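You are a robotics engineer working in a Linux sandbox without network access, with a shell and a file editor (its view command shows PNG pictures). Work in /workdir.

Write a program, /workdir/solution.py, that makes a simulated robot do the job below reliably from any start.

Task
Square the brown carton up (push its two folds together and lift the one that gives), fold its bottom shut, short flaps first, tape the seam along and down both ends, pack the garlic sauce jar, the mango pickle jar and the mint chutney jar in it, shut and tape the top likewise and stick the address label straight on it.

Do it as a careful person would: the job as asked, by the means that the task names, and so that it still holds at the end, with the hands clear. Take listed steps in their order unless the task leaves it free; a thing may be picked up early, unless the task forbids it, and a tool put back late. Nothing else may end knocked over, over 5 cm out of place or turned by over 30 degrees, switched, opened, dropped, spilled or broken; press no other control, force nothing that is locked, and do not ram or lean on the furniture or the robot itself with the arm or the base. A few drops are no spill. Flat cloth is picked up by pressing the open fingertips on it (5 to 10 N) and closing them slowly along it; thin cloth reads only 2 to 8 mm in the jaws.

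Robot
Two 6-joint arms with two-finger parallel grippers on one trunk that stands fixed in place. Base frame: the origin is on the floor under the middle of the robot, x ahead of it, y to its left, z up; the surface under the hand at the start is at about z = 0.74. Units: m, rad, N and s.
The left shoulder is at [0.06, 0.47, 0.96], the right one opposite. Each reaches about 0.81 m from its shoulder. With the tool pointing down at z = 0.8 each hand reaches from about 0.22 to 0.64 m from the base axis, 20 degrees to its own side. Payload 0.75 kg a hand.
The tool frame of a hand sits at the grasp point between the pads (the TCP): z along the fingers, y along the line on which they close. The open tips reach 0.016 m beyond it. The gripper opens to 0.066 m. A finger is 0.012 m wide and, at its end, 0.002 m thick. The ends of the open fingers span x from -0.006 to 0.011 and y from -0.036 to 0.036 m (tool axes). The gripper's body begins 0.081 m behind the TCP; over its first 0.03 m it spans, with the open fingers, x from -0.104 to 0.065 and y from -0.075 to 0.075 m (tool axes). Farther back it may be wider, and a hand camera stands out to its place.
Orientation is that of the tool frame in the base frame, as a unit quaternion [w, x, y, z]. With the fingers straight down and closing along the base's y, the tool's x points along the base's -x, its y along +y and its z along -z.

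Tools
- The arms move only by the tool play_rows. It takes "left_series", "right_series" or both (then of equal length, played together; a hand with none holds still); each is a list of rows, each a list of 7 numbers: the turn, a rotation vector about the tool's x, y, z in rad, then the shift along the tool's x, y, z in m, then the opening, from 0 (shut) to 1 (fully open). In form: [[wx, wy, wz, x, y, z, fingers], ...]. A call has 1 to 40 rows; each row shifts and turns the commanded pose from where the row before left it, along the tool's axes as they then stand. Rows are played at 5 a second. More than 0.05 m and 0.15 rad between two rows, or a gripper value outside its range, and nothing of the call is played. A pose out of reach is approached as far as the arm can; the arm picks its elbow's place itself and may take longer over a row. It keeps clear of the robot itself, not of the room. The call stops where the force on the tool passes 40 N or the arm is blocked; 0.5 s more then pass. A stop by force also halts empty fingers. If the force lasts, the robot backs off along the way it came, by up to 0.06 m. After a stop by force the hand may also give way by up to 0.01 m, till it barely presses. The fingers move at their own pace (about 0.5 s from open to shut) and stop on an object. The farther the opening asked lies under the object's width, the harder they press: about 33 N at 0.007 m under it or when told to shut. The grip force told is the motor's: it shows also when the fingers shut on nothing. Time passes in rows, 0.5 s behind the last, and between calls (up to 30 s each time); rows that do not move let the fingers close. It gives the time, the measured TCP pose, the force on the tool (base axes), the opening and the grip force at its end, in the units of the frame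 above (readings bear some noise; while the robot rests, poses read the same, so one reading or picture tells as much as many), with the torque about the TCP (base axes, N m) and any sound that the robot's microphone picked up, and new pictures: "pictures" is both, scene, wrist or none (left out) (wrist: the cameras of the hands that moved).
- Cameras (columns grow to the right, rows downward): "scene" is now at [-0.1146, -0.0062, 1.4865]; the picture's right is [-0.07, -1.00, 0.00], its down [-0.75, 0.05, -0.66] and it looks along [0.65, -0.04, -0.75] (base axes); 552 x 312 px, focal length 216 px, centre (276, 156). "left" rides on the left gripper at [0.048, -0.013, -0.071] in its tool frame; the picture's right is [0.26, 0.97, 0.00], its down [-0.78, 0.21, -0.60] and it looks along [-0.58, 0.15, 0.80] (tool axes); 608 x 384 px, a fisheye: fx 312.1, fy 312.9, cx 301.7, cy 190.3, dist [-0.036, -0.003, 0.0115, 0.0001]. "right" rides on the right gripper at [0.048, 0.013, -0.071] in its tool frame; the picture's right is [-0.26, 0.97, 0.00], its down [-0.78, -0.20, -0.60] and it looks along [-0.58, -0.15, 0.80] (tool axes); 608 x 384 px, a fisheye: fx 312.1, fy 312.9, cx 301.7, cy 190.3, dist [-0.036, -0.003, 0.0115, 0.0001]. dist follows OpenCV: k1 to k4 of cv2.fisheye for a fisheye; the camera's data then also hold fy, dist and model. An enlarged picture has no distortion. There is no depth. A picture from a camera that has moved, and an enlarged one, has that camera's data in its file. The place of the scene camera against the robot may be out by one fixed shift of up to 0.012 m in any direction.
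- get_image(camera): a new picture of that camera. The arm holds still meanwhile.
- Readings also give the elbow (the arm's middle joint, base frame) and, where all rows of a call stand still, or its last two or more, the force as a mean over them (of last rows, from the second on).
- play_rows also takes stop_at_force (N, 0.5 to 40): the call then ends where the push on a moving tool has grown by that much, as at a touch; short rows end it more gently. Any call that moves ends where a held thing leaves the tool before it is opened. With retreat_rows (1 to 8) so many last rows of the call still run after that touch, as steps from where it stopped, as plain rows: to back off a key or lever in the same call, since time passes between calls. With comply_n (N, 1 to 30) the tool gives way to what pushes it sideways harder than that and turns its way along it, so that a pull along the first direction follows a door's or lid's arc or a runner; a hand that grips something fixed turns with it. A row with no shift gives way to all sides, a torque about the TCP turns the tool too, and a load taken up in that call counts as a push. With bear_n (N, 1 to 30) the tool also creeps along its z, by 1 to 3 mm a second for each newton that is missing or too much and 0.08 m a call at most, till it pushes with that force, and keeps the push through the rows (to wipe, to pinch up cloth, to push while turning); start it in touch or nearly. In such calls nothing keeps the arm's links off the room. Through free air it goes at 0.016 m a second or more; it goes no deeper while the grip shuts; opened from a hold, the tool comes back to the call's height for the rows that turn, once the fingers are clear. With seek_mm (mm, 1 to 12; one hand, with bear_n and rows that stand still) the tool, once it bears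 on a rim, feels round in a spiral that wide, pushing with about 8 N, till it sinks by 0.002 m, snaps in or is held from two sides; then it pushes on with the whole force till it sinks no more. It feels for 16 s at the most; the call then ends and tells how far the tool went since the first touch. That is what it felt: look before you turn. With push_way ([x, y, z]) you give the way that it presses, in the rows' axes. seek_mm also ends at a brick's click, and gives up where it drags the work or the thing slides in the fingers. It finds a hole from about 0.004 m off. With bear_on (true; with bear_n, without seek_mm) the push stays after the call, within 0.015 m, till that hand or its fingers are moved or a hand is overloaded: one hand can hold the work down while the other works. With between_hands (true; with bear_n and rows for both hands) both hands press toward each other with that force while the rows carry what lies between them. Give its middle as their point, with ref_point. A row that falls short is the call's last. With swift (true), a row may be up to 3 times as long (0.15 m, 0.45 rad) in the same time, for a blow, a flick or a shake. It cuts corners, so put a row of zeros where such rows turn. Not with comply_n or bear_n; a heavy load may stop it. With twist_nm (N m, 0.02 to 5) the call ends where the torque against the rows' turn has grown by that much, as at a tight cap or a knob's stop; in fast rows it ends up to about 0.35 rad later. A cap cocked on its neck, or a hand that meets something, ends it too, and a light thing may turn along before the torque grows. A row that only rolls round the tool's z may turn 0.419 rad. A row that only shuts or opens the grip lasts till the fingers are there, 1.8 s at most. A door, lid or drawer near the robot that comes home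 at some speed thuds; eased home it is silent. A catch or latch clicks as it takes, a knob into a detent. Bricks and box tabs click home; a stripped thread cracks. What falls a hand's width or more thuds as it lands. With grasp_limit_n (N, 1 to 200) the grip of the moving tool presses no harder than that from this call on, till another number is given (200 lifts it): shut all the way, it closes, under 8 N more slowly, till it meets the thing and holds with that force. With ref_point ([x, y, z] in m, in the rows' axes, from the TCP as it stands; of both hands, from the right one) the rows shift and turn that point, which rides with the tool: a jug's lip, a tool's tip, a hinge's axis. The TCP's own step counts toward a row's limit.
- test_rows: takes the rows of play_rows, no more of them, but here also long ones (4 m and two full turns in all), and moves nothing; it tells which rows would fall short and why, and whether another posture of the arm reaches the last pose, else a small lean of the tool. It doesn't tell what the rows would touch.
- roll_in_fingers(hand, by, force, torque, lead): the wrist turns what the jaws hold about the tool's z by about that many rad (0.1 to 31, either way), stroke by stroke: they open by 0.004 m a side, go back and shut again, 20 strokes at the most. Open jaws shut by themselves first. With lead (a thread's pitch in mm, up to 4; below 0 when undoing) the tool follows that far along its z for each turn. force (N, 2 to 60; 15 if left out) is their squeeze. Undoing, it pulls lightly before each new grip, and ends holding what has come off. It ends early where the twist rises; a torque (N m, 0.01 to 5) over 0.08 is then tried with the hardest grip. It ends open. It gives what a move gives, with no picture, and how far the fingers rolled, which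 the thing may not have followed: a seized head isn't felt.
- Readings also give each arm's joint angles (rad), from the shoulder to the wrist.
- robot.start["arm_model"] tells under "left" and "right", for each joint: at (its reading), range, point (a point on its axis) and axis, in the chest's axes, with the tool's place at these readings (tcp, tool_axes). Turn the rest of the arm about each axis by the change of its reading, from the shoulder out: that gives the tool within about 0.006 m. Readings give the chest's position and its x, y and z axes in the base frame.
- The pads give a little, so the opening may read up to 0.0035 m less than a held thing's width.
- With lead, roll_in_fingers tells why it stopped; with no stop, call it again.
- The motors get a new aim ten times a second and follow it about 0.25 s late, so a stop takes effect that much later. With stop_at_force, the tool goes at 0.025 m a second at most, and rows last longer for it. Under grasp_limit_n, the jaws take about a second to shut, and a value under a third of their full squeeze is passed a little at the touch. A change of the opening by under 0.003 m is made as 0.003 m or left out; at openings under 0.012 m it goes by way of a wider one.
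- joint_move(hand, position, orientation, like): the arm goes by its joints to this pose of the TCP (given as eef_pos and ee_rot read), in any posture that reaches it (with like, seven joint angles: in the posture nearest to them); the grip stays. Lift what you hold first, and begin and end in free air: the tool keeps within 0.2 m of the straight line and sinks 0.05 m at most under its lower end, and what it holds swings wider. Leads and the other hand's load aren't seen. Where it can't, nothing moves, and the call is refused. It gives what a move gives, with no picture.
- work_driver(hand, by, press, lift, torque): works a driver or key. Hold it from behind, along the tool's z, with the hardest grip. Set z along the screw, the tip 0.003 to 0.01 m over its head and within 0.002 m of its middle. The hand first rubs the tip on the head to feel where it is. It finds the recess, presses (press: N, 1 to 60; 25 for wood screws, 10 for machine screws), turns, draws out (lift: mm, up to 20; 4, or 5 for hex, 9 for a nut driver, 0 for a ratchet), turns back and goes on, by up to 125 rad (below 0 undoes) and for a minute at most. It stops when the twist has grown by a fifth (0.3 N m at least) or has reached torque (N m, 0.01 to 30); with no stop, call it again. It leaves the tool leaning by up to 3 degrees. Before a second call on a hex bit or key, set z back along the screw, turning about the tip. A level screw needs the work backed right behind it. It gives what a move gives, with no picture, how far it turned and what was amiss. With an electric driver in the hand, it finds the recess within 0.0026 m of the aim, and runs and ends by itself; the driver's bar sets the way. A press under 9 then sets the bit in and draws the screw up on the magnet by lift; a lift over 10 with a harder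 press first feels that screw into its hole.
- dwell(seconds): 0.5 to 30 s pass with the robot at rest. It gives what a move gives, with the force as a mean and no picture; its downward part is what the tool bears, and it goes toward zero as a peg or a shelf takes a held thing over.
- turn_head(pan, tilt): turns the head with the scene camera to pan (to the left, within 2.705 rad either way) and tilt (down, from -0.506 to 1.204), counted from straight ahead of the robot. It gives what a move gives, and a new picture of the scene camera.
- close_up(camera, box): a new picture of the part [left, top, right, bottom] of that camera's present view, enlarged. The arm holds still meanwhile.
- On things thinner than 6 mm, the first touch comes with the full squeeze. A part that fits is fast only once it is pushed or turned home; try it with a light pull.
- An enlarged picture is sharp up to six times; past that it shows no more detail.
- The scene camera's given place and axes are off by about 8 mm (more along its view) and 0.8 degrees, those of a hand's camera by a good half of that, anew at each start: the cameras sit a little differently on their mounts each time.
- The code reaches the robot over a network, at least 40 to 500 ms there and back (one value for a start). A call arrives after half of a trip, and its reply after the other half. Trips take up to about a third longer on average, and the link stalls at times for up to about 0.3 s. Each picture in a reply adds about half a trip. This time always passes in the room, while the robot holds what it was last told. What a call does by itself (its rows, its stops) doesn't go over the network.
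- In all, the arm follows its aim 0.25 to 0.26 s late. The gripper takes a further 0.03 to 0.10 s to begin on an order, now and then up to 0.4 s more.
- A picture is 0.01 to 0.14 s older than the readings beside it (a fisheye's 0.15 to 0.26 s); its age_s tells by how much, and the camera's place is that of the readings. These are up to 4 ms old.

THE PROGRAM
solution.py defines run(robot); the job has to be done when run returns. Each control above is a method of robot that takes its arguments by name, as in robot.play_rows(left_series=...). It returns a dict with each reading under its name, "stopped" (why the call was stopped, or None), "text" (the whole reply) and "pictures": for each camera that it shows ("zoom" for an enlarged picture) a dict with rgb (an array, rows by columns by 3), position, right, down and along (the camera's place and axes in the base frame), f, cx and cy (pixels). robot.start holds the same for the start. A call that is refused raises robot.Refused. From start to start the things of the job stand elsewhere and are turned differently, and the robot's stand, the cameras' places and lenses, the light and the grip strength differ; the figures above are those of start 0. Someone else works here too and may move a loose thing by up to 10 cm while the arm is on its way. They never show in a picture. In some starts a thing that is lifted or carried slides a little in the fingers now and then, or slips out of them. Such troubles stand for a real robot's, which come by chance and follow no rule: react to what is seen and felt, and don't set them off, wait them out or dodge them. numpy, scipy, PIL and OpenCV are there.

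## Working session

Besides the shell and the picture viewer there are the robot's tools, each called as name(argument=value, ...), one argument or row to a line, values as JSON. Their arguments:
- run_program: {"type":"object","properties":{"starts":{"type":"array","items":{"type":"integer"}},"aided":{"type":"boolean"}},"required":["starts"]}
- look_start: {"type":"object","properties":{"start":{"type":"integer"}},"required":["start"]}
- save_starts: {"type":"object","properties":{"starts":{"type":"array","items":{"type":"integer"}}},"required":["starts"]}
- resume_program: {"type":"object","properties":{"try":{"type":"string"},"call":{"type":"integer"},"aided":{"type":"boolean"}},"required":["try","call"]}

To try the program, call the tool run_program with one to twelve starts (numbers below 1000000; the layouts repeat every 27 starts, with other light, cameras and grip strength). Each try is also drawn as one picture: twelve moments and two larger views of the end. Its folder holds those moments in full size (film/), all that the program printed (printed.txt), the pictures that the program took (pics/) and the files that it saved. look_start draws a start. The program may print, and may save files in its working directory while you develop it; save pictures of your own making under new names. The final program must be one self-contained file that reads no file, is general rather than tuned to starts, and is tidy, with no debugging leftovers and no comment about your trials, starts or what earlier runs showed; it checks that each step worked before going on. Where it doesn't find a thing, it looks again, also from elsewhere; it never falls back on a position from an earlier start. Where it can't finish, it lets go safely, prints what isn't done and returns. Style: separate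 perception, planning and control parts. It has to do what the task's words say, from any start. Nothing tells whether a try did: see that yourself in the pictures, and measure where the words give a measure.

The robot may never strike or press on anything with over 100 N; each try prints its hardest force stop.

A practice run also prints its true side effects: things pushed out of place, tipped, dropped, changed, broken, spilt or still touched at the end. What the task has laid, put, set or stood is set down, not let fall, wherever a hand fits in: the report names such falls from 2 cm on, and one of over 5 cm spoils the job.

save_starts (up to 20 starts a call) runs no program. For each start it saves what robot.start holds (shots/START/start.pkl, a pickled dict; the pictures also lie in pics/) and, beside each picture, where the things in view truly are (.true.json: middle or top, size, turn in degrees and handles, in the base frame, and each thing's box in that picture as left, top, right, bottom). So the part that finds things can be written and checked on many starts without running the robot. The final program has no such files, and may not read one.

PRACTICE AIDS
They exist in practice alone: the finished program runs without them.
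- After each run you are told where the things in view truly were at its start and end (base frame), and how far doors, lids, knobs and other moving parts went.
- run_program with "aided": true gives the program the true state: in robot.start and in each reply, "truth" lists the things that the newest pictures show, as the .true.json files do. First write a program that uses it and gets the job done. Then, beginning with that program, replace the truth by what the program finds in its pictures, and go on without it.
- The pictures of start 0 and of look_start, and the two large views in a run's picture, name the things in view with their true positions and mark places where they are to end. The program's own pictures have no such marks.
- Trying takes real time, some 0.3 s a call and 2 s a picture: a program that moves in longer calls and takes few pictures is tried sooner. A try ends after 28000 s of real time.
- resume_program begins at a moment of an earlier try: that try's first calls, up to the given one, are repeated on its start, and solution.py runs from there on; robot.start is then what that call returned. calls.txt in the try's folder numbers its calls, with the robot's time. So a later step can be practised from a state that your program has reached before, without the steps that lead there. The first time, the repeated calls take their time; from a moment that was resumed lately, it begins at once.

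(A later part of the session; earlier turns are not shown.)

```bash
cd /workdir; cat src/d_plan.py | sed -n 1,420p
```

```text
from c_space import *

# ======================================================================
# Planning: the carton and the tape gun
# ======================================================================

HINGE_LONG, HINGE_SHORT, CARD = 0.21, 0.14, 0.0037
HALF = np.array([HINGE_LONG / 2 + CARD, HINGE_SHORT / 2 + CARD, 0.0505])
FLAP, SLOT, FLAT = 0.0705, 0.003, 2.0
FAR, RIGHT, NEAR, LEFT = range(4)
OUTWARD = (Y, X, -Y, -X)
SKIN = np.array([p for p in itertools.product(*(np.linspace(-1, 1, n) for n in (13, 7, 9))) if np.abs(p).max() == 1])
OPEN, AJAR, SHUT = (0, 0, 0, 0), (45, 88, 45, 88), (90, 90, 90, 90)


class Carton:
    """The carton's pose, the angle between its walls and the fold angles of its flaps, by side.

    Its frame lies in the middle of its walls, x along it to the right. The upper flaps are those at +z."""

    def __init__(self, K, lower=OPEN, upper=OPEN, square=90.0):
        self.K, self.lower, self.upper, self.square = K, lower, upper, square

    def but(self, **changes):
        return Carton(**{**vars(self), **changes})

    def panels(self):
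        """Poses and half sizes of the four walls, the lower flaps and the upper flaps."""
        e = HINGE_SHORT / 2 * heading(-self.square)
        corners = [-e - X * HINGE_LONG / 2, -e + X * HINGE_LONG / 2, e + X * HINGE_LONG / 2, e - X * HINGE_LONG / 2]
        poses, halves = np.tile(np.eye(4), (12, 1, 1)), np.zeros((12, 3))
        for i in range(4):
            a, b = corners[i], corners[(i + 1) % 4]
            length = np.linalg.norm(b - a)
            along = (b - a) / length
            out = np.array([-along[1], along[0], 0])
            middle, height = (a + b) / 2 + out * CARD / 2, HALF[2] - CARD * (i % 2)
            poses[i, :3], halves[i] = np.column_stack([along, out, Z, middle]), [length / 2, CARD / 2, height]
            for k, end, angles in ((4, -1, self.lower), (8, 1, self.upper)):
                t = np.radians(angles[i])
                up, face = end * Z * np.cos(t) - out * np.sin(t), out * np.cos(t) + end * Z * np.sin(t)
                poses[k + i, :3] = np.column_stack([along * end, face, up, middle + end * height * Z + up * FLAP / 2])
                halves[k + i] = [length / 2 - SLOT, CARD / 2, FLAP / 2]
        return self.K @ poses, halves

    def block(self):
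        """One block round all of it."""
        corners = self.but(K=np.eye(4)).corners().reshape(-1, 3)
        low, high = corners.min(axis=0), corners.max(axis=0)
        return Block(self.K @ pose((low + high) / 2, np.eye(3)), high - low)

    def room(self, blocks):
        """How far it is from these blocks."""
        block = self.block()
        return min(float(b.distance(apply(block.T, SKIN * block.half)).min()) for b in blocks)

    def blocks(self):
        """A block for the walls and the lower flaps, and one for each upper flap that stands up."""
        poses, halves = self.panels()
        return [self.but(upper=SHUT).block()] + [Block(T, 2 * h) for T, h, a in zip(poses[8:], halves[8:], self.upper) if a < 80]

    def corners(self):
        """The corners of each panel."""
        poses, halves = self.panels()
        return np.einsum("nij,nkj->nki", poses[:, :3, :3], CORNERS * halves[:, None]) + poses[:, None, :3, 3]

    def rested(self):
        """The carton raised or lowered till it rests on the table."""
        return self.but(K=shifted(self.K, (TABLE - self.corners()[..., 2].min()) * Z))

    def placed(self, middle, yaw, roll=0.0):
        """The carton at rest at this place, rolled about its length from standing."""
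        return self.but(K=pose([middle[0], middle[1], 0], rot(Z, yaw) @ rot(X, roll))).rested()

    def folded(self, side, angle):
        return self.but(upper=[angle if i == side else a for i, a in enumerate(self.upper)])

    def stands(self):
        return self.K[2, 2] > 0.7

    def flat(self):
        return self.square < 12

    def middle(self):
        return self.K[:3, 3]

    def turned_over(self):
        """The same carton, told from its other end."""
        lower, upper = ([a[NEAR], a[RIGHT], a[FAR], a[LEFT]] for a in (self.upper, self.lower))
        return Carton(self.K @ pose([0, 0, 0], rot(X, 180)), lower, upper, 180 - self.square)

    def upright(self):
        return self.turned_over() if self.K[2, 2] < -0.7 else self

    def yaw(self):
        return yaw_of(self.K[:3, 0])

    def path_to(self, goal, roll=0.0, height=0.13):
        """The carton's states as it is slid to a goal or, with a roll about its length, lifted, rolled and set down."""
        start, yaw = self.K, (goal.yaw() - self.yaw() + 180) % 360 - 180
        path = []
        for t in np.linspace(0, 1, int(max(abs(roll) / 15, abs(yaw) / 12, apart(start, goal.K)[0] / 0.04, 1)) + 2):
            state = self.but(K=pose(start[:3, 3] * (1 - t) + goal.K[:3, 3] * t, rot(Z, yaw * t) @ start[:3, :3] @ rot(X, roll * t)))
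            if roll:
                state.K[2, 3] = max(state.rested().K[2, 3] + 0.02, TABLE + height)
            path.append(state)
        return [self] + path + [goal] if roll else path


def lying_flat(middle, yaw, square=FLAT):
    """The carton as it lies on a long wall, with this angle between its walls."""
    return Carton(np.eye(4), square=square).placed(middle, yaw, -90)


# The gun's frame lies in its middle: x from the handle to the nose, z from its side plate to its roll.
ROLLER, GUN_WEIGHT = np.array([0.1415, -0.0505, 0.0]), 4.5
GUN_BALLS = np.array([[0.035 + 0.03 * np.cos(t), 0.008 + 0.03 * np.sin(t), 0, 0.031] for t in np.radians(np.arange(0, 360, 60))]
                     + [[0.1415, -0.0505, z, 0.014] for z in (-0.016, 0.016)] + [[0.105, -0.035, z, 0.02] for z in (-0.012, 0.012)]
                     + [[x, -0.017, 0, 0.018] for x in (-0.05, -0.08, -0.11, -0.14)])
GUN_GRIP, GUN_HEIGHT = pose([-0.04, -0.017, -0.007], axes(lean(X, 35), y=-Y)), TABLE + 0.029


def gun_blocks(gun):
    """Blocks round the roll, the handle and the nose of the gun as it lies."""
    yaw = yaw_of(gun[:3, 0])
    return [Post(apply(gun, [0.035, 0.008, TABLE - GUN_HEIGHT]), 0.056, 0.052), standing(apply(gun, [-0.088, -0.017, 0]), yaw, [0.13, 0.022, 0.046]),
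            standing(apply(gun, [0.115, -0.04, 0]), yaw, [0.08, 0.045, 0.058])]


JAR_RADIUS, JAR_HEIGHT = 0.024, 0.066
JAR_BALLS = np.array([[0, 0, z, JAR_RADIUS] for z in (0.018, 0.046)])


def jar_grip(slant):
    """The tool's pose over a jar's foot when it holds the lid."""
    return put([0, 0, 0.008], (JAR_HEIGHT - 0.014) * Z, axes(lean(-X, slant), x=X))


def jar_post(foot):
    return Post(foot, JAR_RADIUS, JAR_HEIGHT)


def held_balls(grip, balls):
    return np.column_stack([apply(np.linalg.inv(grip), balls[:, :3]), balls[:, 3]])


# ======================================================================
# Planning: the hands' ways
# ======================================================================

class Way:
    """A joint path for one hand and how good it is: 1 with room and ease to spare, under 0 if it cannot be taken."""

    def __init__(self, hand, poses, path, opening, load, merit, note):
        self.hand, self.poses, self.path, self.merit, self.note = hand, poses, path, merit, note
        self.grips = list(np.broadcast_to(opening, len(poses)))
        self.balls = [arm_balls(hand, q, g, load) for q, g in zip(path, self.grips)]


def find_ways(hand, choices, opening, blocks, work=None, load=None, tight=None):
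    """Ways for (poses, cost, note) choices, the best first.

    For each pose, work holds blocks that only fingers and load may touch, and tight holds blocks that the fingers pass closely."""
    ways = []
    for poses, cost, note in choices:
        for path in joint_paths(hand, poses):
            merit = min(min(ease(hand, q) for q in path) / 0.25, 1.0)
            if merit < 0:
                continue
            way = Way(hand, poses, path, opening, load, merit, note)
            gaps = [room_gap(np.vstack(way.balls), blocks)] + [own_gap(hand, b) for b in way.balls]
            for i, balls in enumerate(way.balls):
                gaps.append(0.01 + room_gap(balls[FINGERS:FINGERS + len(HAND_BALLS)], [TABLE_TOP] + (work[i] if work else [])))
                gaps.append(3 * room_gap(balls[:FINGERS], tight[i] if tight else []))
            way.merit = min(merit, min(gaps) / 0.03)
            if way.merit > 0:
                way.merit -= cost
                ways.append(way)
    return best_first(ways)


def best_first(ways):
    return sorted(ways, key=lambda w: -w.merit)


def best_way(ways, what):
    if not ways:
        raise Trouble(f"no hand finds a way to {what}")
    return ways[0]


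def best_pair(choices, most=12):
    """Of pairs of lists of left and right ways, the best two ways that keep the arms apart when they are taken in step."""
    best = None
    for a, b in itertools.chain(*(itertools.product(lefts[:most], rights[:most]) for lefts, rights in choices)):
        merit = min(a.merit, b.merit) + 0.2 * max(a.merit, b.merit)
        if best is None or merit > best[0]:
            gap = min(ball_gap(p, q) for p, q in zip(a.balls, b.balls))
            merit += min(gap / 0.03 - 1, 0)
            if gap > 0 and (best is None or merit > best[0]):
                best = (merit, a, b)
    if best is None:
        raise Trouble("the hands find no way round the carton")
    return best[1:]


def way_beside(ways, balls):
    """The best of these ways that keeps clear of the other arm's balls."""
    for way in ways:
        way.merit += min(ball_gap(np.vstack(way.balls), balls) / 0.03 - 1, 0)
    ways = [way for way in best_first(ways) if ball_gap(np.vstack(way.balls), balls) > 0.005]
    if not ways:
        raise Trouble("the hands are in each other's way")
    return ways[0]


class Tube:
    """Hand poses for squaring the lying carton up. Its frame lies on the table at the left fold, with x toward the right one."""

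    TIPS = {"left": np.array([-0.006, 0, TIP]), "right": np.array([0, -JAW / 2, TIP])}
    # The angle between the walls and the squeeze, as the right fold is lifted till the carton gives.
    LIFT = ((3.5, 0.01), (5, 0.018), (6.5, 0.026), (8.7, 0.033), (11, 0.04), (15, 0.046), (20, 0.048), (26, 0.046), (32, 0.04))
    # The angle, the lower wall's rise, the squeeze, the lowest hinge's share of a shift to the right and its lift: past square and back.
    BEND = ((45, 6, 0.014, 0, 0.004), (70, 22, 0.006, 0.25, 0.01), (95, 30, 0.005, 0.6, 0.01), (123, 36, 0.008, 0.9, 0.01), (137, 38, 0.008, 0.9, 0.01))
    EASE = ((125, 30, 0.008, 0.9, 0.01), (110, 15, 0.005, 1, 0.002), (104, 6, 0.003, 1, 0), (98, 4, 0.003, 1, 0), (92, 4, 0.003, 1, 0),
            (86, 3, 0.003, 1, 0), (80, 3, 0.003, 1, 0), (72, 3, 0.003, 1, 0))

    def __init__(self, carton, aside, shift):
        fold = apply(carton.panels()[0][FAR], [-HINGE_LONG / 2, 0, aside])
        self.T, self.shift, self.slack = pose([fold[0], fold[1], TABLE], rot(Z, carton.yaw())), shift, np.zeros(3)

    def left(self, point, slant=12):
        return self.T @ put(self.TIPS["left"], point, axes(lean(X, slant), x=-X))

    def right(self, point, slant=25):
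        return self.T @ put(self.TIPS["right"], point, axes(lean(-X, slant), y=-X))

    @staticmethod
    def right_fold(square, rise=0.0):
        """Where the right fold is from the lowest hinge."""
        return HINGE_SHORT * rot(Y, rise - square) @ X + CARD * Z

    def align(self, left_tip, right_tip, square):
        """Take over where the fingertips are felt to be when they touch the folds."""
        self.T = pose(left_tip, rot(Z, yaw_of(right_tip - left_tip)))
        self.slack = apply(np.linalg.inv(self.T), right_tip) - HINGE_LONG * X - self.right_fold(square)

    def hands(self, square, rise, squeeze, share=0.0, lift=0.0):
        """The poses of both hands as they squeeze the folds together."""
        hinge = np.array([HINGE_LONG + share * self.shift, 0, lift])
        a, c = hinge - HINGE_LONG * rot(Y, rise) @ X, hinge + self.right_fold(square, rise)
        c = c + (squeeze - self.slack[0]) * unit(a - c) + self.slack[2] * Z
        return self.left(a, max(12, 0.45 * square - 4 if rise else 0, square - rise - 36)), self.right(c, max(25, rise + 19))

    def beside(self, height):
        """The poses of both hands outside the folds of the flat carton."""
        return self.left([-0.012, 0, height + 0.002]), self.right([HINGE_LONG + HINGE_SHORT + 0.012, 0, height])

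    def outcomes(self, carton):
        """The states that the carton may be left in."""
        fold = apply(self.T, HINGE_LONG / 2 * X) + carton.K[:3, 2] * ((carton.middle() - self.T[:3, 3]) @ carton.K[:3, 2])
        return [lying_flat(fold + self.T[:3, 0] * (shift + HINGE_SHORT / 2 * np.cos(np.radians(square))), carton.yaw(), square)
                for square, shift in ((83, self.shift + 0.01), (55, self.shift / 2), (25, 0.01), (FLAT, 0.01))]

    def leave(self):
        left, right = self.hands(*self.EASE[-1])
        u = self.T[:3, 0]
        return [(shifted(left, -0.02 * u + 0.005 * Z), shifted(right, 0.03 * u + 0.03 * Z)), (shifted(left, -0.03 * u + 0.16 * Z), shifted(right, 0.06 * u + 0.1 * Z))]


def plan_squaring(carton, blocks):
    """The ways of both hands for squaring the carton up; their note is the tube."""
    pairs = []
    for aside, shift in itertools.product((0.0, -0.018, 0.018, -0.032, 0.032), (0.08, 0.05, 0.11)):
        tube = Tube(carton, aside, shift)
        keys = [tube.hands(*key) for key in ((11, 0, 0.02),) + tube.BEND + tube.EASE]
        poses = zip(*[tube.beside(0.17), tube.beside(0.004)] + keys + tube.leave())
        cost = 4 * abs(aside) + 3 * abs(shift - 0.08)
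        pairs.append([find_ways(hand, [(list(p), cost, tube)], opening, blocks) for hand, p, opening in zip(HANDS, poses, (0.4, 1.0))])
        if all(ways and ways[0].merit > 0.6 for ways in pairs[-1]):
            break
    return best_pair(pairs)


def plan_sliding(path, blocks):
    """Ways for sliding the flat carton along under the open fingertips of one hand."""
    ways = []
    for hand in HANDS:
        choices = []
        for turn in range(0, 360, 45):
            poses = [put([0, 0, TIP], c.middle() + 0.005 * Z, rot(Z, c.yaw() + turn) @ axes(-Z, x=X)) for c in path]
            choices.append(([shifted(poses[0], 0.06 * Z)] + poses + [shifted(poses[-1], 0.06 * Z)], 0.0, turn))
        ways += find_ways(hand, choices, 1.0, blocks)
    return best_first(ways)


def on_end_wall(carton, side, spot, R, gap):
    normal = side * carton.K[:3, 0]
    point = apply(carton.K, [side * HALF[0], *spot]) + max(gap - 0.01, 0) * Z
    return put([0, 0, TIP], point + normal * (gap + 0.006 * abs(R[:, 0] @ normal)), R)


def squeeze_steps(path):
    """The carton's state and the fingertips' distance from it as the hands come, carry it and leave."""
    return list(zip([path[0]] * 2 + path + [path[-1]] * 2, [0.03, 0.01] + [0.0] * len(path) + [0.01, 0.03]))


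def plan_roll(path, blocks):
    """Ways for rolling the carton between its end walls: open fingertips, square to one wall, turn it, and shut ones are its pivot."""
    steps, spot = squeeze_steps(path), (-0.028, 0.024)
    work = [c.blocks() for c, _ in steps]
    turners, pivots = [], []
    for hand, side in zip(HANDS, (-1, 1)):
        turning, resting = [], []
        for turn, tilt in itertools.product((-30, -15, 0, 15, 30, 150, 165, 180, 195, 210), (-10, 0, 10)):
            R = axes(-side * X, x=Z) @ rot(Z, turn) @ rot(Y, tilt)
            turning.append(([on_end_wall(c, side, spot, c.K[:3, :3] @ R, gap) for c, gap in steps], 0.02 * abs(tilt), (turn, tilt)))
        for tilt, turn, flip in itertools.product((45, 60), (-60, -30, 0, 30, 60), (1, -1)):
            R = axes(rot(X, turn) @ lean(-side * X, 90 - tilt), x=flip * X)
            resting.append(([on_end_wall(c, side, spot, rot(Z, c.yaw()) @ R, gap) for c, gap in steps], 0.002 * (abs(turn) + tilt - 45), (tilt, turn, flip)))
        turners.append(find_ways(hand, turning, 0.8, blocks, work))
        pivots.append(find_ways(hand, resting, 0.0, blocks, work))
    return best_pair([(turners[0], pivots[1]), (pivots[0], turners[1])])


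def plan_pinch(path, flaps, asides, blocks):
    """Ways for moving the carton by one of these flaps, told by their panels, pinched so far from its middle."""
    states, ways = [path[0]] + path + [path[-1]], []
    panels = [c.panels() for c in states]
    for hand, flap in itertools.product(HANDS, flaps):
        choices = []
        for slant, flip, aside in itertools.product(range(-60, 61, 15), (1, -1), asides):
            R = axes(rot(Y, slant) @ -Z, y=flip * Y)
            G = put([0, 0, TIP], [-aside * np.sign(R[0, 2] + 1e-6), 0, FLAP / 2 - 0.026], R)
            back = shifted(G, 0.045 * Z + 0.02 * (Z - R[:, 2]) * (aside > 0))
            holds = [back] + [G] * len(path) + [back]
            choices.append(([poses[flap] @ T for (poses, _), T in zip(panels, holds)], 0.003 * abs(slant) + aside, (flap, slant, flip, aside)))
        others = [[Block(T, 2 * h) for i, (T, h) in enumerate(zip(*p)) if i != flap] for p in panels]
        ways += find_ways(hand, choices, 0.45, blocks, [c.blocks() for c in states], tight=others)
    return best_first(ways)


def plan_jar(hand, foot, slant, blocks, beside=()):
    """Ways down to a jar that stands, or is to stand, on this spot, beside other jars."""
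    choices = []
    for turn in range(0, 360, 15):
        T = pose(foot, rot(Z, turn)) @ jar_grip(slant)
        choices.append(([shifted(T, 0.09 * Z), T], 0.001 * abs(rot_log(T[:3, :3].T @ axes(-Z, x=SHOULDER[hand] - foot))[2]), turn))
    return find_ways(hand, choices, 1.0, blocks, [list(beside)] * 2, tight=[beside] * 2)


def plan_packing(carton, blocks, spot=None, held_at=None):
    """The right hand's ways down to three spots in the carton, or to one of them. Near the ends, the jar is tipped to make room for the hand."""
    poses, halves = carton.panels()
    walls = [Block(poses[i], 2 * halves[i]) for i in (0, 1, 2, 3, 8, 9, 10, 11)]
    ways, packed = [], []
    for i, (x, y, side) in enumerate(((0.0, 0.034, -1), (0.05, 0.033, 1), (-0.05, 0.033, 1))):
        foot, choices = np.array([x, side * y, CARD * (1.5 if x else 0.5) - HALF[2]]), []
        slants = () if spot not in (i, None) else (held_at,) if held_at else (16, 20, 24)
        for turn, slant, tip in itertools.product((20, 25, 30) if x else (-20, -10, 0, 10, 20), slants, (6, 10) if x else (0,)):
            J = carton.K @ pose(foot, rot(Y, -tip * np.sign(x)) @ rot(Z, -side * (90 + turn * (np.sign(x) or 1))))
            T = J @ jar_grip(slant)
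            room = min(room_gap(hand_balls(shifted(T, h * Z), 0.9), walls) for h in (0, 0.02, 0.04, 0.06))
            choices.append(([shifted(T, h * Z) for h in (0.19, 0.1, 0.0)], 0.01 * tip - 100 * room, (slant, apply(carton.K, foot), round(room, 4), turn, tip)))
        ways += find_ways("right", choices, 0.9, blocks, [packed] * 3, tight=[packed] * 3)[:1]
        packed = packed + [jar_post(apply(carton.K, foot))]
    if len(ways) < (3 if spot is None else 1):
        raise Trouble("the hand cannot reach into the carton")
    return ways


def plan_relay(spots, slant, blocks):
    """Of these spots, a free one where the left hand can stand a jar and the right hand can take it at this slant."""
    spots = [p for p in spots if room_gap(np.array([[*(p + 0.02 * Z), JAR_RADIUS]]), blocks) > 0.03]
    best = (0.0, None)
    for p in sorted(spots, key=lambda p: max(np.linalg.norm(p - s) for s in SHOULDER.values()))[:25]:
        best = max(best, (merit_of(lambda: plan_jar("left", p, 20, blocks)[:1], lambda: plan_jar("right", p, slant, blocks)[:1]), p), key=lambda b: b[0])
        if best[0] > 0.7:
            break
    if best[1] is None:
        raise Trouble("there is no spot where a jar can change hands")
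    return best[1]


class Lid:
    """Hand poses for work on the upper end of the standing carton. Its frame lies in the middle of the rim."""

    # The tape's track: the roller's place along and over the lid, the handle's rise, and the push along and upward.
    STROKE = ([(0.155, 0.03, 115, 0, 0), (0.135, -0.048, 122, 0, 0)]
              + [(0.1207, z, 122 - 50 * (z + 0.048), -5, 0) for z in (-0.048, -0.028, -0.008)]
              + [(0.13, 0.005, 112, 0, 0), (0.122, 0.03, 100, 0, 0), (0.099, 0.028, 85, 0, 0)]
              + [(x, 0.014, 64 + 210 * x, 0, -7.5 - 10 * x) for x in np.linspace(0.099, -0.099, 11)]
              + [(-0.108, 0.014, 42, 0, -5), (-0.118, 0.018, 36, 0, 0), (-0.132, 0.01, 28, 0, 0), (-0.132, -0.006, 28, 0, 0),
                 (-0.1207, -0.006, 28, 5, 0), (-0.128, -0.008, 28, 0, 0), (-0.128, -0.024, 28, 0, 0),
                 (-0.1207, -0.026, 28, 5, 0), (-0.1207, -0.046, 28, 5, 0), (-0.135, -0.044, 34, 0, 0), (-0.17, 0.05, 50, 0, 0)])
    HOOK_FORCES = (5, 9, 12, 15, 18, 8)
    FIRST, TACKED, CROSSED, OVER = 2, 12, 19, 23
    CELLS = (2, 3, 4, *range(8, 19), 23, 26, 27)

    def __init__(self, carton, half_turn=False):
        self.carton = carton.but(K=carton.K @ pose([0, 0, 0], rot(Z, 180 * half_turn)))
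        self.T = self.carton.K @ pose(HALF[2] * Z, np.eye(3))

    def blocks(self, angles):
        return self.carton.but(upper=angles).blocks()

    @staticmethod
    def on_flap(side, angle, radius):
        """A point on the outer face of a flap that is folded by this angle, and the face's normal."""
        out, t = OUTWARD[side], np.radians(angle)
        hinge = out * (HALF[1 - side % 2] - CARD / 2) - Z * CARD * (side % 2)
        normal = out * np.cos(t) + Z * np.sin(t)
        return hinge + radius * (Z * np.cos(t) - out * np.sin(t)) + normal * CARD / 2, normal

    def touch(self, point, normal, R, finger=0.0):
        return self.T @ put([0, finger, TIP], point + normal * 0.006 * abs(R[:, 0] @ normal), R)

    def fold(self, side, angles, flip, last, radius=0.052):
        """Fingertips that lead a flap through these angles, always nearly square to it, from a pose clear of it."""
        out, poses = OUTWARD[side], []
```

```bash
cd /workdir; cat src/b_control.py
```

```text
from a_geometry import *

# ======================================================================
# Control
# ======================================================================

ROW_SHIFT, ROW_TURN, ROWS_PER_CALL = 0.049, 0.147, 40


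def read_pose(reading, hand):
    w, x, y, z = reading[hand + "_ee_rot"]
    return pose(reading[hand + "_eef_pos"], Rotation.from_quat([x, y, z, w]).as_matrix())


class Arm:
    """What one arm has been told, where it is meant to be, its joints' zero errors and the state of their friction."""

    def __init__(self, hand):
        self.hand = hand
        self.command = None
        self.aim = None
        self.way = np.zeros(6)
        self.trim = np.zeros(6)
        self.zero = np.zeros(6)
        self.opening = 1.0
        self.hold(None)

    def hold(self, name, load=None, burden=None):
        """Note what the hand holds, the balls that fill it, and its weight with the spot where that acts."""
        self.holds, self.load, self.burden = name, load, burden

    def command_for(self, q):
        """The pose to command so that the joints come to rest at q."""
        self.way = np.clip(self.way + (q - self.aim) / 0.002, -1, 1)
        self.aim = q
        sag, band = joint_lag(self.hand, q)
        if self.burden:
            weight, spot = self.burden
            sag -= weight * jacobian(self.hand, q, spot)[2] / JOINT_STIFFNESS
        wanted = q - self.zero - sag + self.way * band - self.trim
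        return forward(self.hand, np.clip(wanted, JOINT_LOW + 0.005, JOINT_HIGH - 0.005))


class Arms:
    """Moves both arms along joint paths and makes up for their sag and friction."""

    def __init__(self, robot):
        self.robot = robot
        self.reading = robot.start
        self.arm = {h: Arm(h) for h in HANDS}
        self.heard = []
        for h in HANDS:
            self.arm[h].opening = min(1.0, self.gap(h) / JAW)
            self.anchor(h)

    # ---- readings

    def take(self, reply):
        if "left_eef_pos" in reply:
            self.reading = reply
        for sounds in re.findall(r"heard: (.*)", reply["text"]):
            self.heard += sounds.split(", ")
        return reply

    def read_joints(self, hand):
        return np.array(self.reading[hand + "_joint angles"])[[0, 1, 3, 4, 5, 6]]

    def joints(self, hand):
        return self.read_joints(hand) + self.arm[hand].zero

    def pose(self, hand):
        return forward(hand, self.joints(hand))

    def set_zero(self, hand, zero):
        arm = self.arm[hand]
        arm.aim, arm.zero = arm.aim + zero - arm.zero, zero

    def spot(self, hand, spot):
        return apply(self.pose(hand), spot)

    def aim(self, hand):
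        return forward(hand, self.arm[hand].aim)

    def miss(self, hand):
        """From where the tool is meant to be to where it is."""
        return self.pose(hand)[:3, 3] - self.aim(hand)[:3, 3]

    def held(self):
        return [arm.holds for arm in self.arm.values()]

    def gap(self, hand):
        return self.reading[hand + "_finger_gap"]

    # ---- motion

    def anchor(self, hand):
        """Make the arm's commanded pose known again by sending it to where it is."""
        arm, T, q = self.arm[hand], read_pose(self.reading, hand), self.read_joints(hand)
        x, y, z, w = Rotation.from_matrix(T[:3, :3]).as_quat()
        try:
            self.take(self.robot.joint_move(hand=hand, position=T[:3, 3].tolist(), orientation=[w, x, y, z], like=np.insert(q, 2, 0.0).tolist()))
        except self.robot.Refused:
            pass
        arm.command, arm.aim, arm.way = T, self.joints(hand), np.zeros(6)

    def play(self, paths, **options):
        """Play lists of (joint angles, opening), one for each moving hand."""
        rows, steps_of_rows = {h: [] for h in paths}, []
        for i in range(max(map(len, paths.values()))):
            steps = {h: path[min(i, len(path) - 1)] for h, path in paths.items()}
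            goals = {h: self.arm[h].command_for(q) for h, (q, _) in steps.items()}
            spans = [apart(self.arm[h].command, T) for h, T in goals.items()]
            parts = int(max(max(d / ROW_SHIFT, a / ROW_TURN) for d, a in spans)) + 1
            steps_of_rows += [i] * parts
            for h, goal in goals.items():
                arm = self.arm[h]
                arm.opening = float(np.clip(steps[h][1], 0, 1))
                for k in range(parts):
                    T = blend(arm.command, goal, 1 / (parts - k))
                    D = np.linalg.inv(arm.command) @ T
                    rows[h].append([*rot_log(D[:3, :3]).tolist(), *D[:3, 3].tolist(), arm.opening])
                    arm.command = T
        for i in range(0, len(steps_of_rows), ROWS_PER_CALL):
            series = {h + "_series": r[i:i + ROWS_PER_CALL] for h, r in rows.items()}
            reply = self.take(self.robot.play_rows(**series, **options))
            if reply["stopped"] or "out of reach" in reply["text"]:
                row = self._judge_stop(reply["stopped"] or "a pose was out of reach", paths)
                step = steps_of_rows[min(i + row, len(steps_of_rows) - 1)]
                return self.play({h: path[min(step, len(path) - 1):] for h, path in paths.items()}, **options)

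    def _judge_stop(self, reason, hands):
        """The row to go on from, if it is only that something has left fingers which were not meant to hold it."""
        for h in hands:
            self.anchor(h)
        row = re.search(r"row (\d+)", reason)
        if not row or "left the tool" not in reason:
            raise Halted(reason.split(";")[0])
        for h in hands:
            if self.arm[h].holds and OTHER[h] + " hand" not in reason:
                lost = self.arm[h].holds
                self.arm[h].hold(None)
                raise Slipped(f"the {lost} has slipped out of the {h} hand")
        return int(row[1])

    def solve(self, hand, poses):
        """The joint path through these poses from the arm's present aim."""
        q, path = self.arm[hand].aim, []
        for T in poses:
            q = inverse(hand, drawn_in(hand, T), q)
            if not within_limits(q, 0.0):
                raise Trouble(f"the {hand} hand cannot reach {T[:3, 3].round(3)}")
            path.append(q)
        return path

    def bearing(self, hand, poses, forces, spot=(0, 0, TIP)):
        """The poses to lead the soft arm through so that a spot of the tool, stopped at the poses given, presses with these forces."""
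        forces = np.broadcast_to(forces, (len(poses), 3))
        return [forward(hand, q + force @ jacobian(hand, q, spot)[:3] / JOINT_STIFFNESS) for q, force in zip(self.solve(hand, poses), forces)]

    def follow(self, left=None, right=None, grips=None, **options):
        """Lead the hands through lists of poses, a row for each; grips holds an opening or a list of them."""
        paths = {}
        for h, poses in zip(HANDS, (left, right)):
            grip = (grips or {}).get(h)
            if poses is None and grip is None:
                continue
            qs = self.solve(h, poses) if poses is not None else [self.arm[h].aim]
            grip = self.arm[h].opening if grip is None else grip
            paths[h] = list(zip(qs, np.broadcast_to(grip, len(qs))))
        self.play(paths, **options)

    def move(self, left=None, right=None, speed=0.2, grips=None, **options):
        """Move the hands along straight lines, so that they arrive together."""
        goals = {h: [T] for h, T in zip(HANDS, (left, right)) if T is not None}
        self.trace(**goals, speed=speed, grips=grips, **options)

    def trace(self, left=None, right=None, speed=0.2, grips=None, **options):
        """Lead the hands through lists of poses of equal length, on straight lines between them; grips may hold such lists too."""
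        ways = {h: [self.aim(h)] + list(poses) for h, poses in zip(HANDS, (left, right)) if poses is not None}
        lines, marks = {h: [] for h in ways}, [0]
        for i in range(len(next(iter(ways.values()))) - 1):
            spans = [apart(w[i], w[i + 1]) for w in ways.values()]
            n = int(max(max(d * 5 / speed, a / 0.13) for d, a in spans)) + 1
            for h, w in ways.items():
                lines[h] += [blend(w[i], w[i + 1], (k + 1) / n) for k in range(n)]
            marks.append(marks[-1] + n)
        grips = {h: g if np.isscalar(g) else np.interp(np.arange(marks[-1]) + 1, marks, [self.arm[h].opening, *g])
                 for h, g in (grips or {}).items()}
        self.follow(**lines, grips=grips, **options)

    def swing(self, left=None, right=None, grips=None):
        """Move the arms by their joints, through lists of joint angles."""
        paths = {}
        for h, stops in zip(HANDS, (left, right)):
            if stops is None:
                continue
            q, path = self.arm[h].aim, []
            self.arm[h].trim = np.zeros(6)
            for goal in stops:
                samples = [forward(h, q + (goal - q) * t) for t in np.linspace(0, 1, 11)]
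                pace = max(max(d / 0.04, a / 0.13) for d, a in map(apart, samples, samples[1:])) * 10
                n = int(max(pace, np.abs(goal - q).max() / 0.2)) + 1
                path += [q + (goal - q) * (i + 1) / n for i in range(n)]
                q = goal
            paths[h] = [(q, (grips or {}).get(h, self.arm[h].opening)) for q in path]
        self.play(paths)

    def grip(self, left=None, right=None, **options):
        wanted = {h: g for h, g in zip(HANDS, (left, right)) if g is not None}
        self.play({h: [(self.arm[h].aim, g)] for h, g in wanted.items()}, **options)

    def settle(self, hand, back=0.01 * Z, within=0.0015, along=None, tries=4):
        """Bring a hand in free air to its aim: learn what it misses by, draw back and come again."""
        arm, goal = self.arm[hand], self.aim(hand)
        for _ in range(tries):
            miss = self.miss(hand)
            if (np.linalg.norm(miss) if along is None else abs(miss @ along)) < within:
                return True
            arm.trim += 0.7 * (self.joints(hand) - arm.aim)
            self.follow(**{hand: [shifted(goal, back * k) for k in (1, 0.4, 0)]})
        return False

    def insist(self, goals, ways, most=0.02, rounds=2):
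        """Lead hands that work against something past their goals, along these ways, by as much as they have stayed behind."""
        lead = dict.fromkeys(goals, 0.0)
        for _ in range(rounds):
            for h, T in goals.items():
                lead[h] = float(np.clip(lead[h] + (T[:3, 3] - self.pose(h)[:3, 3]) @ ways[h], 0, most))
            self.move(**{h: shifted(T, lead[h] * ways[h]) for h, T in goals.items()}, speed=0.05)
        return lead

    def grasp(self, hand, name, least, most, load=None, burden=None):
        """Shut the fingers on a thing whose width lies between these bounds."""
        opening = self.arm[hand].opening
        self.grip(**{hand: 0.0})
        if not least <= self.gap(hand) <= most:
            self.grip(**{hand: opening})
            raise Trouble(f"the {hand} hand has missed the {name}")
        self.arm[hand].hold(name, load, burden)

    def release(self, hand, opening):
        self.arm[hand].hold(None)
        self.grip(**{hand: opening})

    def dwell(self, seconds):
        self.take(self.robot.dwell(seconds=seconds))

    def rest(self, *hands):
        """Let hands stay where they are, held by their joints' friction and pressing on nothing."""
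        for h in hands:
            self.arm[h].aim, self.arm[h].way = self.joints(h), np.zeros(6)
        self.play({h: [(self.arm[h].aim, self.arm[h].opening)] for h in hands})
```

```bash
cd /workdir; cat src/d_plan.py | sed -n 420,720p
```

```text
        out, poses = OUTWARD[side], []
        for angle, gap in [(angles[0], 0.04)] + [(a, 0.0) for a in angles]:
            point, normal = self.on_flap(side, angle, radius)
            poses.append(self.touch(point + gap * normal, normal, axes(lean(-out, np.interp(angle, [0, 60, 90], [78, 30, last])), x=flip * out)))
        return poses

    def hook(self, flip, rise):
        """Poses, openings and flap angles as one finger holds the right flap down and the other starts the far flap over it."""
        keys = [((0.064, 0.026, 0.1), (0.088, 0.122), 14, 0), ((0.064, 0.026, 0.03), (0.088, 0.052), 14, 0),
                ((0.064, 0.026, -0.008), (0.088, 0.014), 14, 0)]
        keys += [((0.064, 0.026, -0.01), self.on_flap(FAR, angle, 0.031)[0][1:], 14 - angle / 4.5, angle) for angle in (0, 20, 40, 63)]
        keys += [((0.064, 0.026, -0.008), (0.06, 0.03), 4, 30), ((0.064, 0.022, 0.008), (0.068, 0.045), 4, 30),
                 ((0.066, 0.012, 0.025), (0.066, 0.058), 0, 30), ((0.075, 0.008, 0.11), (0.064, 0.14), 0, 30)]
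        poses, grips = [], []
        for inner, outer, yaw, _ in keys:
            z = lean(-heading(yaw), 90 - rise)
            span = np.r_[0, np.subtract(outer, inner[1:])]
            span[0] = -(span @ z) / z[0]
            gap = min(np.linalg.norm(span), JAW)
            poses.append(self.T @ put([0, -flip * gap / 2, TIP], inner, axes(z, y=flip * span)))
            grips.append(gap / JAW)
        return poses, grips, [key[3] for key in keys]

    def shut(self, flip, rise, yaw):
        """Poses and flap angles as the shut fingers, coming from the right, lead the far flap down and leave it."""
        R = axes(lean(-heading(yaw), 90 - rise), y=flip * rot(Z, yaw) @ Y)
        poses, angles = [], (25, 25, 40, 55, 70, 85, 100, 55)
        for angle, gap in zip(angles, (0.04, 0.012, 0, 0, 0, 0, 0, 0.05)):
            point, normal = self.on_flap(FAR, angle, 0.054)
            poses.append(self.touch(point + gap * normal + X * 0.012 * (angle / 90) ** 2, normal, R))
        return poses, angles

    def holds(self, spots, turns, above):
        """Choices of open fingertips over and on the lid, leaning this many degrees round from its length."""
        choices = []
        for (x, y), turn, slant, flip in itertools.product(spots, turns, (25, 40, 50, 60), (1, -1)):
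            R = axes(lean(heading(turn), slant), y=flip * heading(turn + 90))
            choices.append(([self.touch(np.array([x, y, CARD / 2 + h]), Z, R) for h in (above, 0.0)], 0.005 * slant, (x, y, turn, slant, flip)))
        return choices

    def stroke(self, grip):
        """Poses of the hand that leads the gun up the right wall, over the lid and down the left wall, and the roller's pushes."""
        poses, pushes = [], []
        for x, z, rise, along, up in self.STROKE:
            gun = put(ROLLER, [x, 0, z], rot(Y, rise) @ np.column_stack([X, Z, -Y]))
            poses.append(self.T @ gun @ grip)
            pushes.append(self.T[:3, :3] @ [along, 0, up])
        return poses, pushes


def plan_gun(gun, grip, blocks):
    """The right hand's way down to the gun's handle; a little askew where the wrist would be at its end."""
    choices = []
    for askew in (0, -4, 4, -8, 8, -12, 12):
        T = gun @ grip
        T = turned(T, rot(Z, askew), T[:3, 3])
        above = turned(T, rot(gun[:3, 1], -18), T[:3, 3])
        choices.append(([shifted(above, 0.11 * Z), shifted(T, 0.03 * Z), T], 0.03 * abs(askew), askew))
    return best_way(find_ways("right", choices, 0.75, blocks), "the tape gun's place")


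def plan_gun_aside(gun, blocks):
    """A place for the gun that is farther from the carton."""
    places = [pose([x, min(gun[1, 3] - 0.06, -0.535), GUN_HEIGHT], rot(Z, yaw)) for x in (0.42, 0.45) for yaw in (-10, 0, 10)]
    return max(places, key=lambda T: merit_of(lambda: [plan_gun(T, GUN_GRIP, blocks)]))


def plan_shorts(carton, blocks):
    """Ways for folding both short flaps down and leaving them."""
    lid, angles = Lid(carton), (0, 15, 30, 45, 60, 75, 90, 102, 75, 55)
    work = [lid.blocks((0, a, 0, a)) for a in (0, *angles, 55)]
    ways = []
    for hand, side in zip(HANDS, (LEFT, RIGHT)):
        strokes = {note: lid.fold(side, angles, *note) for note in itertools.product((1, -1), (15, 24))}
        choices = [(poses + [shifted(poses[-1], 0.08 * Z)], 0.02 * (note[1] - 15), note) for note, poses in strokes.items()]
        ways.append(find_ways(hand, choices, 0.8, blocks, work))
    return best_pair([ways])


def plan_hooks(carton, blocks):
    """Ways for starting both long flaps over the short ones."""
    ways = []
    for hand in HANDS:
        lid, found = Lid(carton, hand == "left"), []
        for flip, rise in itertools.product((1, -1), (33, 38, 43)):
            poses, grips, angles = lid.hook(flip, rise)
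            work = [lid.blocks((a, 60 if i < 2 else 90, a, 90)) for i, a in enumerate(angles)]
            found += find_ways(hand, [(poses, 0.01 * (rise - 33), (flip, rise))], grips, blocks, work)
        ways.append(best_first(found))
    return best_pair([ways])


def plan_longs(carton, blocks):
    """Ways for folding both long flaps down and leaving them."""
    ways = []
    for hand in HANDS:
        lid, found = Lid(carton, hand == "left"), []
        for note in itertools.product((1, -1), (35, 45), (0, 15, 30)):
            poses, angles = lid.shut(*note)
            found += find_ways(hand, [(poses, 0.005 * abs(note[2] - 20), note)], 0.0, blocks, [lid.blocks((a, 90, a, 90)) for a in angles])
        ways.append(best_first(found))
    return best_pair([ways])


def plan_taping(carton, grip, blocks):
    """The gun hand's way, and the other hand's ways for holding the flaps shut at first and the carton still at last."""
    lid = Lid(carton)
    flat = lid.blocks(SHUT)
    strokes = find_ways("right", [(lid.stroke(grip)[0], 0, None)], 0.33, blocks, [flat] * len(lid.STROKE), held_balls(grip, GUN_BALLS))
    stroke = best_way(strokes, "lead the gun over the carton")
    first = [(p, cost + 0.01 * abs(note[2]), note) for p, cost, note in lid.holds([(-0.035, 0), (-0.06, 0)], (-15, 0, 15), 0.09)]
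    last = lid.holds([(x, y) for x in (-0.04, 0.0, 0.03) for y in (0.02, 0.05)], (-110, -90, -70, -50), 0.04)
    return (stroke, way_beside(find_ways("left", first, 1.0, blocks, [flat] * 2), np.vstack(stroke.balls[:lid.TACKED])),
            way_beside(find_ways("left", last, 1.0, blocks, [flat] * 2), np.vstack(stroke.balls[lid.CROSSED - 1:])))


# The label's frame lies in its middle: x from its free end to the feeder, z out of its printed side.
LABEL = np.array([0.1, 0.062])
LABEL_PINCH = np.array([0.016 - LABEL[0] / 2, 0, 0])


def on_label(label, pitch, flip, offset=(0, 0, 0)):
    """The tool's pose with the fingertips above and under the label's free end, pointing along it and down by this pitch."""
    return label @ put([0, 0, TIP], LABEL_PINCH + offset, axes(lean(X, 90 - pitch), y=flip * Z))


def plan_peel(label, blocks):
    """The left hand's ways to the label's free end, and up and back with it."""
    choices = []
    for pitch, flip in itertools.product((20, 26, 32), (1, -1)):
        steps = [(pitch, -0.06, 0.04), (pitch, -0.03, 0.002), (pitch, 0, 0), (pitch + 5, 0.003, 0.02), (pitch + 10, 0.006, 0.05), (pitch + 10, 0.0, 0.11)]
        choices.append(([on_label(label, p, flip, (x, 0, z)) for p, x, z in steps], 0.02 * pitch, (pitch, flip)))
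    return best_way(find_ways("left", choices, 0.45, blocks), "the label")


def plan_label(carton, flip, blocks):
    """The left hand's way for laying the label on the lid and letting go, and the right hand's for pressing it on."""
    lid, best = Lid(carton), []
    flat = lid.blocks(SHUT)
    steps = ((0.006, 0.09), (0.006, 0.05), (0.005, 0.035), (0.003, 0.022), (0.001, 0.011), (0.001, 0.014), (-0.03, 0.024), (-0.06, 0.07))
    for side in (0.033, -0.033):
        place = lid.T @ pose([0, side, CARD / 2], np.eye(3))
        lays = find_ways("left", [([on_label(place, 22, flip, (x, 0, z)) for x, z in steps], 0, place)], [0] * 5 + [0.2] * 3, blocks, [flat] * len(steps))
        choices = []
        for turn, slant, way in itertools.product((90, 120, 150, 180), (15, 30), (1, -1)):
            R = axes(lean(heading(turn), slant), x=way * heading(turn))
            spots = [(0.03, 0.05), (0.03, 0.0), (0.03, 0.012), (0.0, 0.012), (0.0, 0.0)]
            spots += [(x, h) for x, h in ((0.0, 0.012), (-0.033, 0.015), (-0.033, 0.0), (-0.033, 0.05))]
            choices.append(([lid.touch(np.array([x, side, CARD / 2 + h]), Z, R) for x, h in spots], 0.01 * slant, (turn, slant, way)))
        presses = find_ways("right", choices, 0.45, blocks, [flat] * 9)
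        for lay, press in itertools.product(lays[:2], presses[:12]):
            gap = ball_gap(np.vstack(lay.balls[4:]), np.vstack(press.balls[:5]))
            best.append((min(lay.merit, press.merit, gap / 0.02), lay, press))
    merit, lay, press = max(best, key=lambda b: b[0], default=(-1, None, None))
    if merit < -0.3:
        raise Trouble("the hands find no way to put the label on")
    return lay, press


# ======================================================================
# Planning: where to put the carton
# ======================================================================

def merit_of(*plans):
    """The least merit among the ways that these plans give; -1 if one of them gives none."""
    least = 1.0
    for plan in plans:
        try:
            least = min(least, min((way.merit for way in plan()), default=-1.0))
        except Trouble:
            least = -1.0
        if least < 0:
            break
    return least


def places_round(carton, wish, roll, blocks, edge, overhang):
    """Resting states of the carton round a wished place (x, y, yaw), each with its cost; those with room, the cheapest first."""
    found, shape = [], carton.placed((0, 0), 0, roll)
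    for turn in (0, -7, 7, -14, 14, -22, 22):
        state = shape.but(K=turned(shape.K, rot(Z, wish[2] + turn), np.zeros(3)))
        block = state.block()
        skin = apply(block.T, SKIN * block.half)
        skin = skin[skin[:, 2] < TABLE + 0.02]
        for dx, dy in itertools.product(np.arange(-0.045, 0.091, 0.015), np.arange(-0.135, 0.076, 0.015)):
            middle = np.array([wish[0] + dx, wish[1] + dy, 0])
            if skin[:, 0].min() + middle[0] > edge - overhang:
                room = min(b.distance(skin + middle).min() for b in blocks)
                if room > 0.01:
                    found.append((2 * np.hypot(dx, dy) + 0.005 * abs(turn) + 5 * max(0.025 - room, 0), state.but(K=shifted(state.K, middle))))
    return sorted(found, key=lambda place: place[0])


def best_place(places, merit, enough, most=40):
    """The first of these places that has enough merit, else the best of those tried; and its merit. Places next to poor ones are passed over."""
    tried, best = [], (-1.0, 0.0, None)
    for cost, carton in places:
        if any(value < enough - 0.15 and apart(carton.K, other.K)[0] < 0.02 and apart(carton.K, other.K)[1] < 0.15 for value, _, other in tried):
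            continue
        tried.append((merit(carton), cost, carton))
        best = max(tried, key=lambda t: min(t[0], enough) - 0.2 * t[1] - (t[0] <= 0))
        if tried[-1][0] >= enough or len(tried) >= (most if best[0] > 0.5 * enough else 3 * most):
            break
    return best[2], best[0]


def path_merit(path, blocks):
    """1 if the carton passes these blocks with room to spare, under 0 if it comes against them."""
    needed = min(path[0].room(blocks) - 0.003, 0.003)
    return min((min(carton.room(blocks) for carton in path[1:]) - needed) / 0.007, 1.0)


def plan_move(carton, goal, blocks):
    """The best way, if any, for a hand that brings the carton to a goal: sliding it, or rolling it up on to its far end."""
    path = carton.path_to(goal, 0 if carton.stands() or carton.flat() else -90)
    merit = path_merit(path, blocks)
    if merit <= 0:
        return []
    if carton.stands():
        ways = plan_pinch(path, (8 + NEAR, 8 + FAR), (0.0, 0.04, 0.08), blocks)
    else:
        ways = plan_sliding(path, blocks) if carton.flat() else plan_pinch(path, (4 + NEAR,), (0.0,), blocks)
    for way in ways:
        way.merit = min(way.merit, merit)
    return ways[:1]


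class Station:
    """Where a kind of work on the carton goes well (x, y, yaw), the plans that it takes, and how far the carton may jut over the table's edge."""

    def __init__(self, wish, plans, enough, overhang, upright=True):
        self.wish, self.plans, self.enough, self.overhang, self.upright = wish, plans, enough, overhang, upright

    def merit(self, carton, blocks, edge=0.0):
        """How well the work can be done on the carton where it is."""
        if carton.stands() != self.upright or carton.corners()[..., 0].min() < edge - self.overhang - 0.012:
            return -1.0
        carton = carton.but(square=90.0) if self.upright else carton
        return merit_of(*(functools.partial(plan, carton, blocks) for plan in self.plans))

    def place(self, carton, blocks, edge):
        """The state to bring the carton to, and its merit."""
        roll = 0 if carton.stands() else -90 if carton.flat() else 180

        def merit(goal):
            work = self.merit(goal.upright(), blocks)
            return work if work <= 0 else min(work, 2 * merit_of(lambda: plan_move(carton, goal, blocks)))

        return best_place(places_round(carton, self.wish, roll, blocks, edge, self.overhang), merit, self.enough)


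def plan_raising(carton, blocks):
    """A way for standing the carton up after it has been squared where it lies."""
    tube = carton.but(square=86.0, K=shifted(carton.K, 0.015 * carton.K[:3, 0])).rested()
    return plan_pinch(tube.path_to(tube.placed(FOLDING.wish, FOLDING.wish[2], 180), -90), (4 + NEAR,), (0.0,), blocks[:1])[:1]


SQUARING = Station((0.455, -0.11, -77), (plan_squaring, plan_raising), 0.3, 0.0, upright=False)
FOLDING = Station((0.375, -0.06, -92), (plan_shorts, plan_hooks, plan_longs), 0.24, -0.005)
TAPING = Station((0.395, -0.115, -39), (lambda carton, blocks: plan_taping(carton, GUN_GRIP, blocks),), 0.45, 0.01)
PACKING = Station((0.41, -0.18, -75), (plan_packing,), 0.5, 0.01)


def plan_turning(carton, blocks, edge):
    """The state to lay the carton on its side in, so that it can then be stood on its other end."""
    def merit(goal):
        path, upright = carton.path_to(goal, -90), goal.placed(PACKING.wish, PACKING.wish[2], 180)
        room = path_merit(path, blocks)
        return room if room <= 0 else min(room, merit_of(lambda: plan_roll(path, blocks), lambda: plan_move(goal, upright, blocks[:1])))

    goal, value = best_place(places_round(carton, (0.43, -0.14, -60), -90, blocks, edge, 0.02), merit, 0.25, 10)
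    if value <= 0:
        raise Trouble("there is no room to turn the carton over")
    return goal


def plan_views(hand, mount, target, blocks, other, count=8):
    """Postures, as unlike each other as can be, in which a hand's camera looks at a target; in an order that is quick to pass."""
    rng, found = np.random.default_rng(1), []
    for _ in range(5000):
        look = rot(Z, rng.uniform(0, 360)) @ lean(X, rng.uniform(0, 55))
        along = unit(look + rng.normal(size=3) * 0.1)
        camera = pose(target - look * rng.uniform(0.24, 0.36), rot(along, rng.uniform(0, 360)) @ axes(along, x=X + 0.01 * Y))
        for q in postures(hand, camera @ np.linalg.inv(mount)):
            if ease(hand, q) > 0.15:
                balls = arm_balls(hand, q, 1.0)
                if min(room_gap(balls, blocks), own_gap(hand, balls), ball_gap(balls, other)) > 0.06:
                    found.append(q)
        if len(found) >= 150:
            break
    if len(found) < count:
        raise Trouble(f"the {hand} hand finds no room to look at the carton")
    found, picked = np.array(found), [0]
    while len(picked) < count:
        picked.append(np.linalg.norm((found[:, None] - found[picked]) * [3, 3, 2, 1, 1.5, 0.6], axis=2).min(axis=1).argmax())
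    views, left = [postures(hand, HOME[hand])[0]], list(found[picked])
    while left:
        views.append(left.pop(int(np.argmin([np.abs(q - views[-1]).sum() for q in left]))))
    return views[1:]
```

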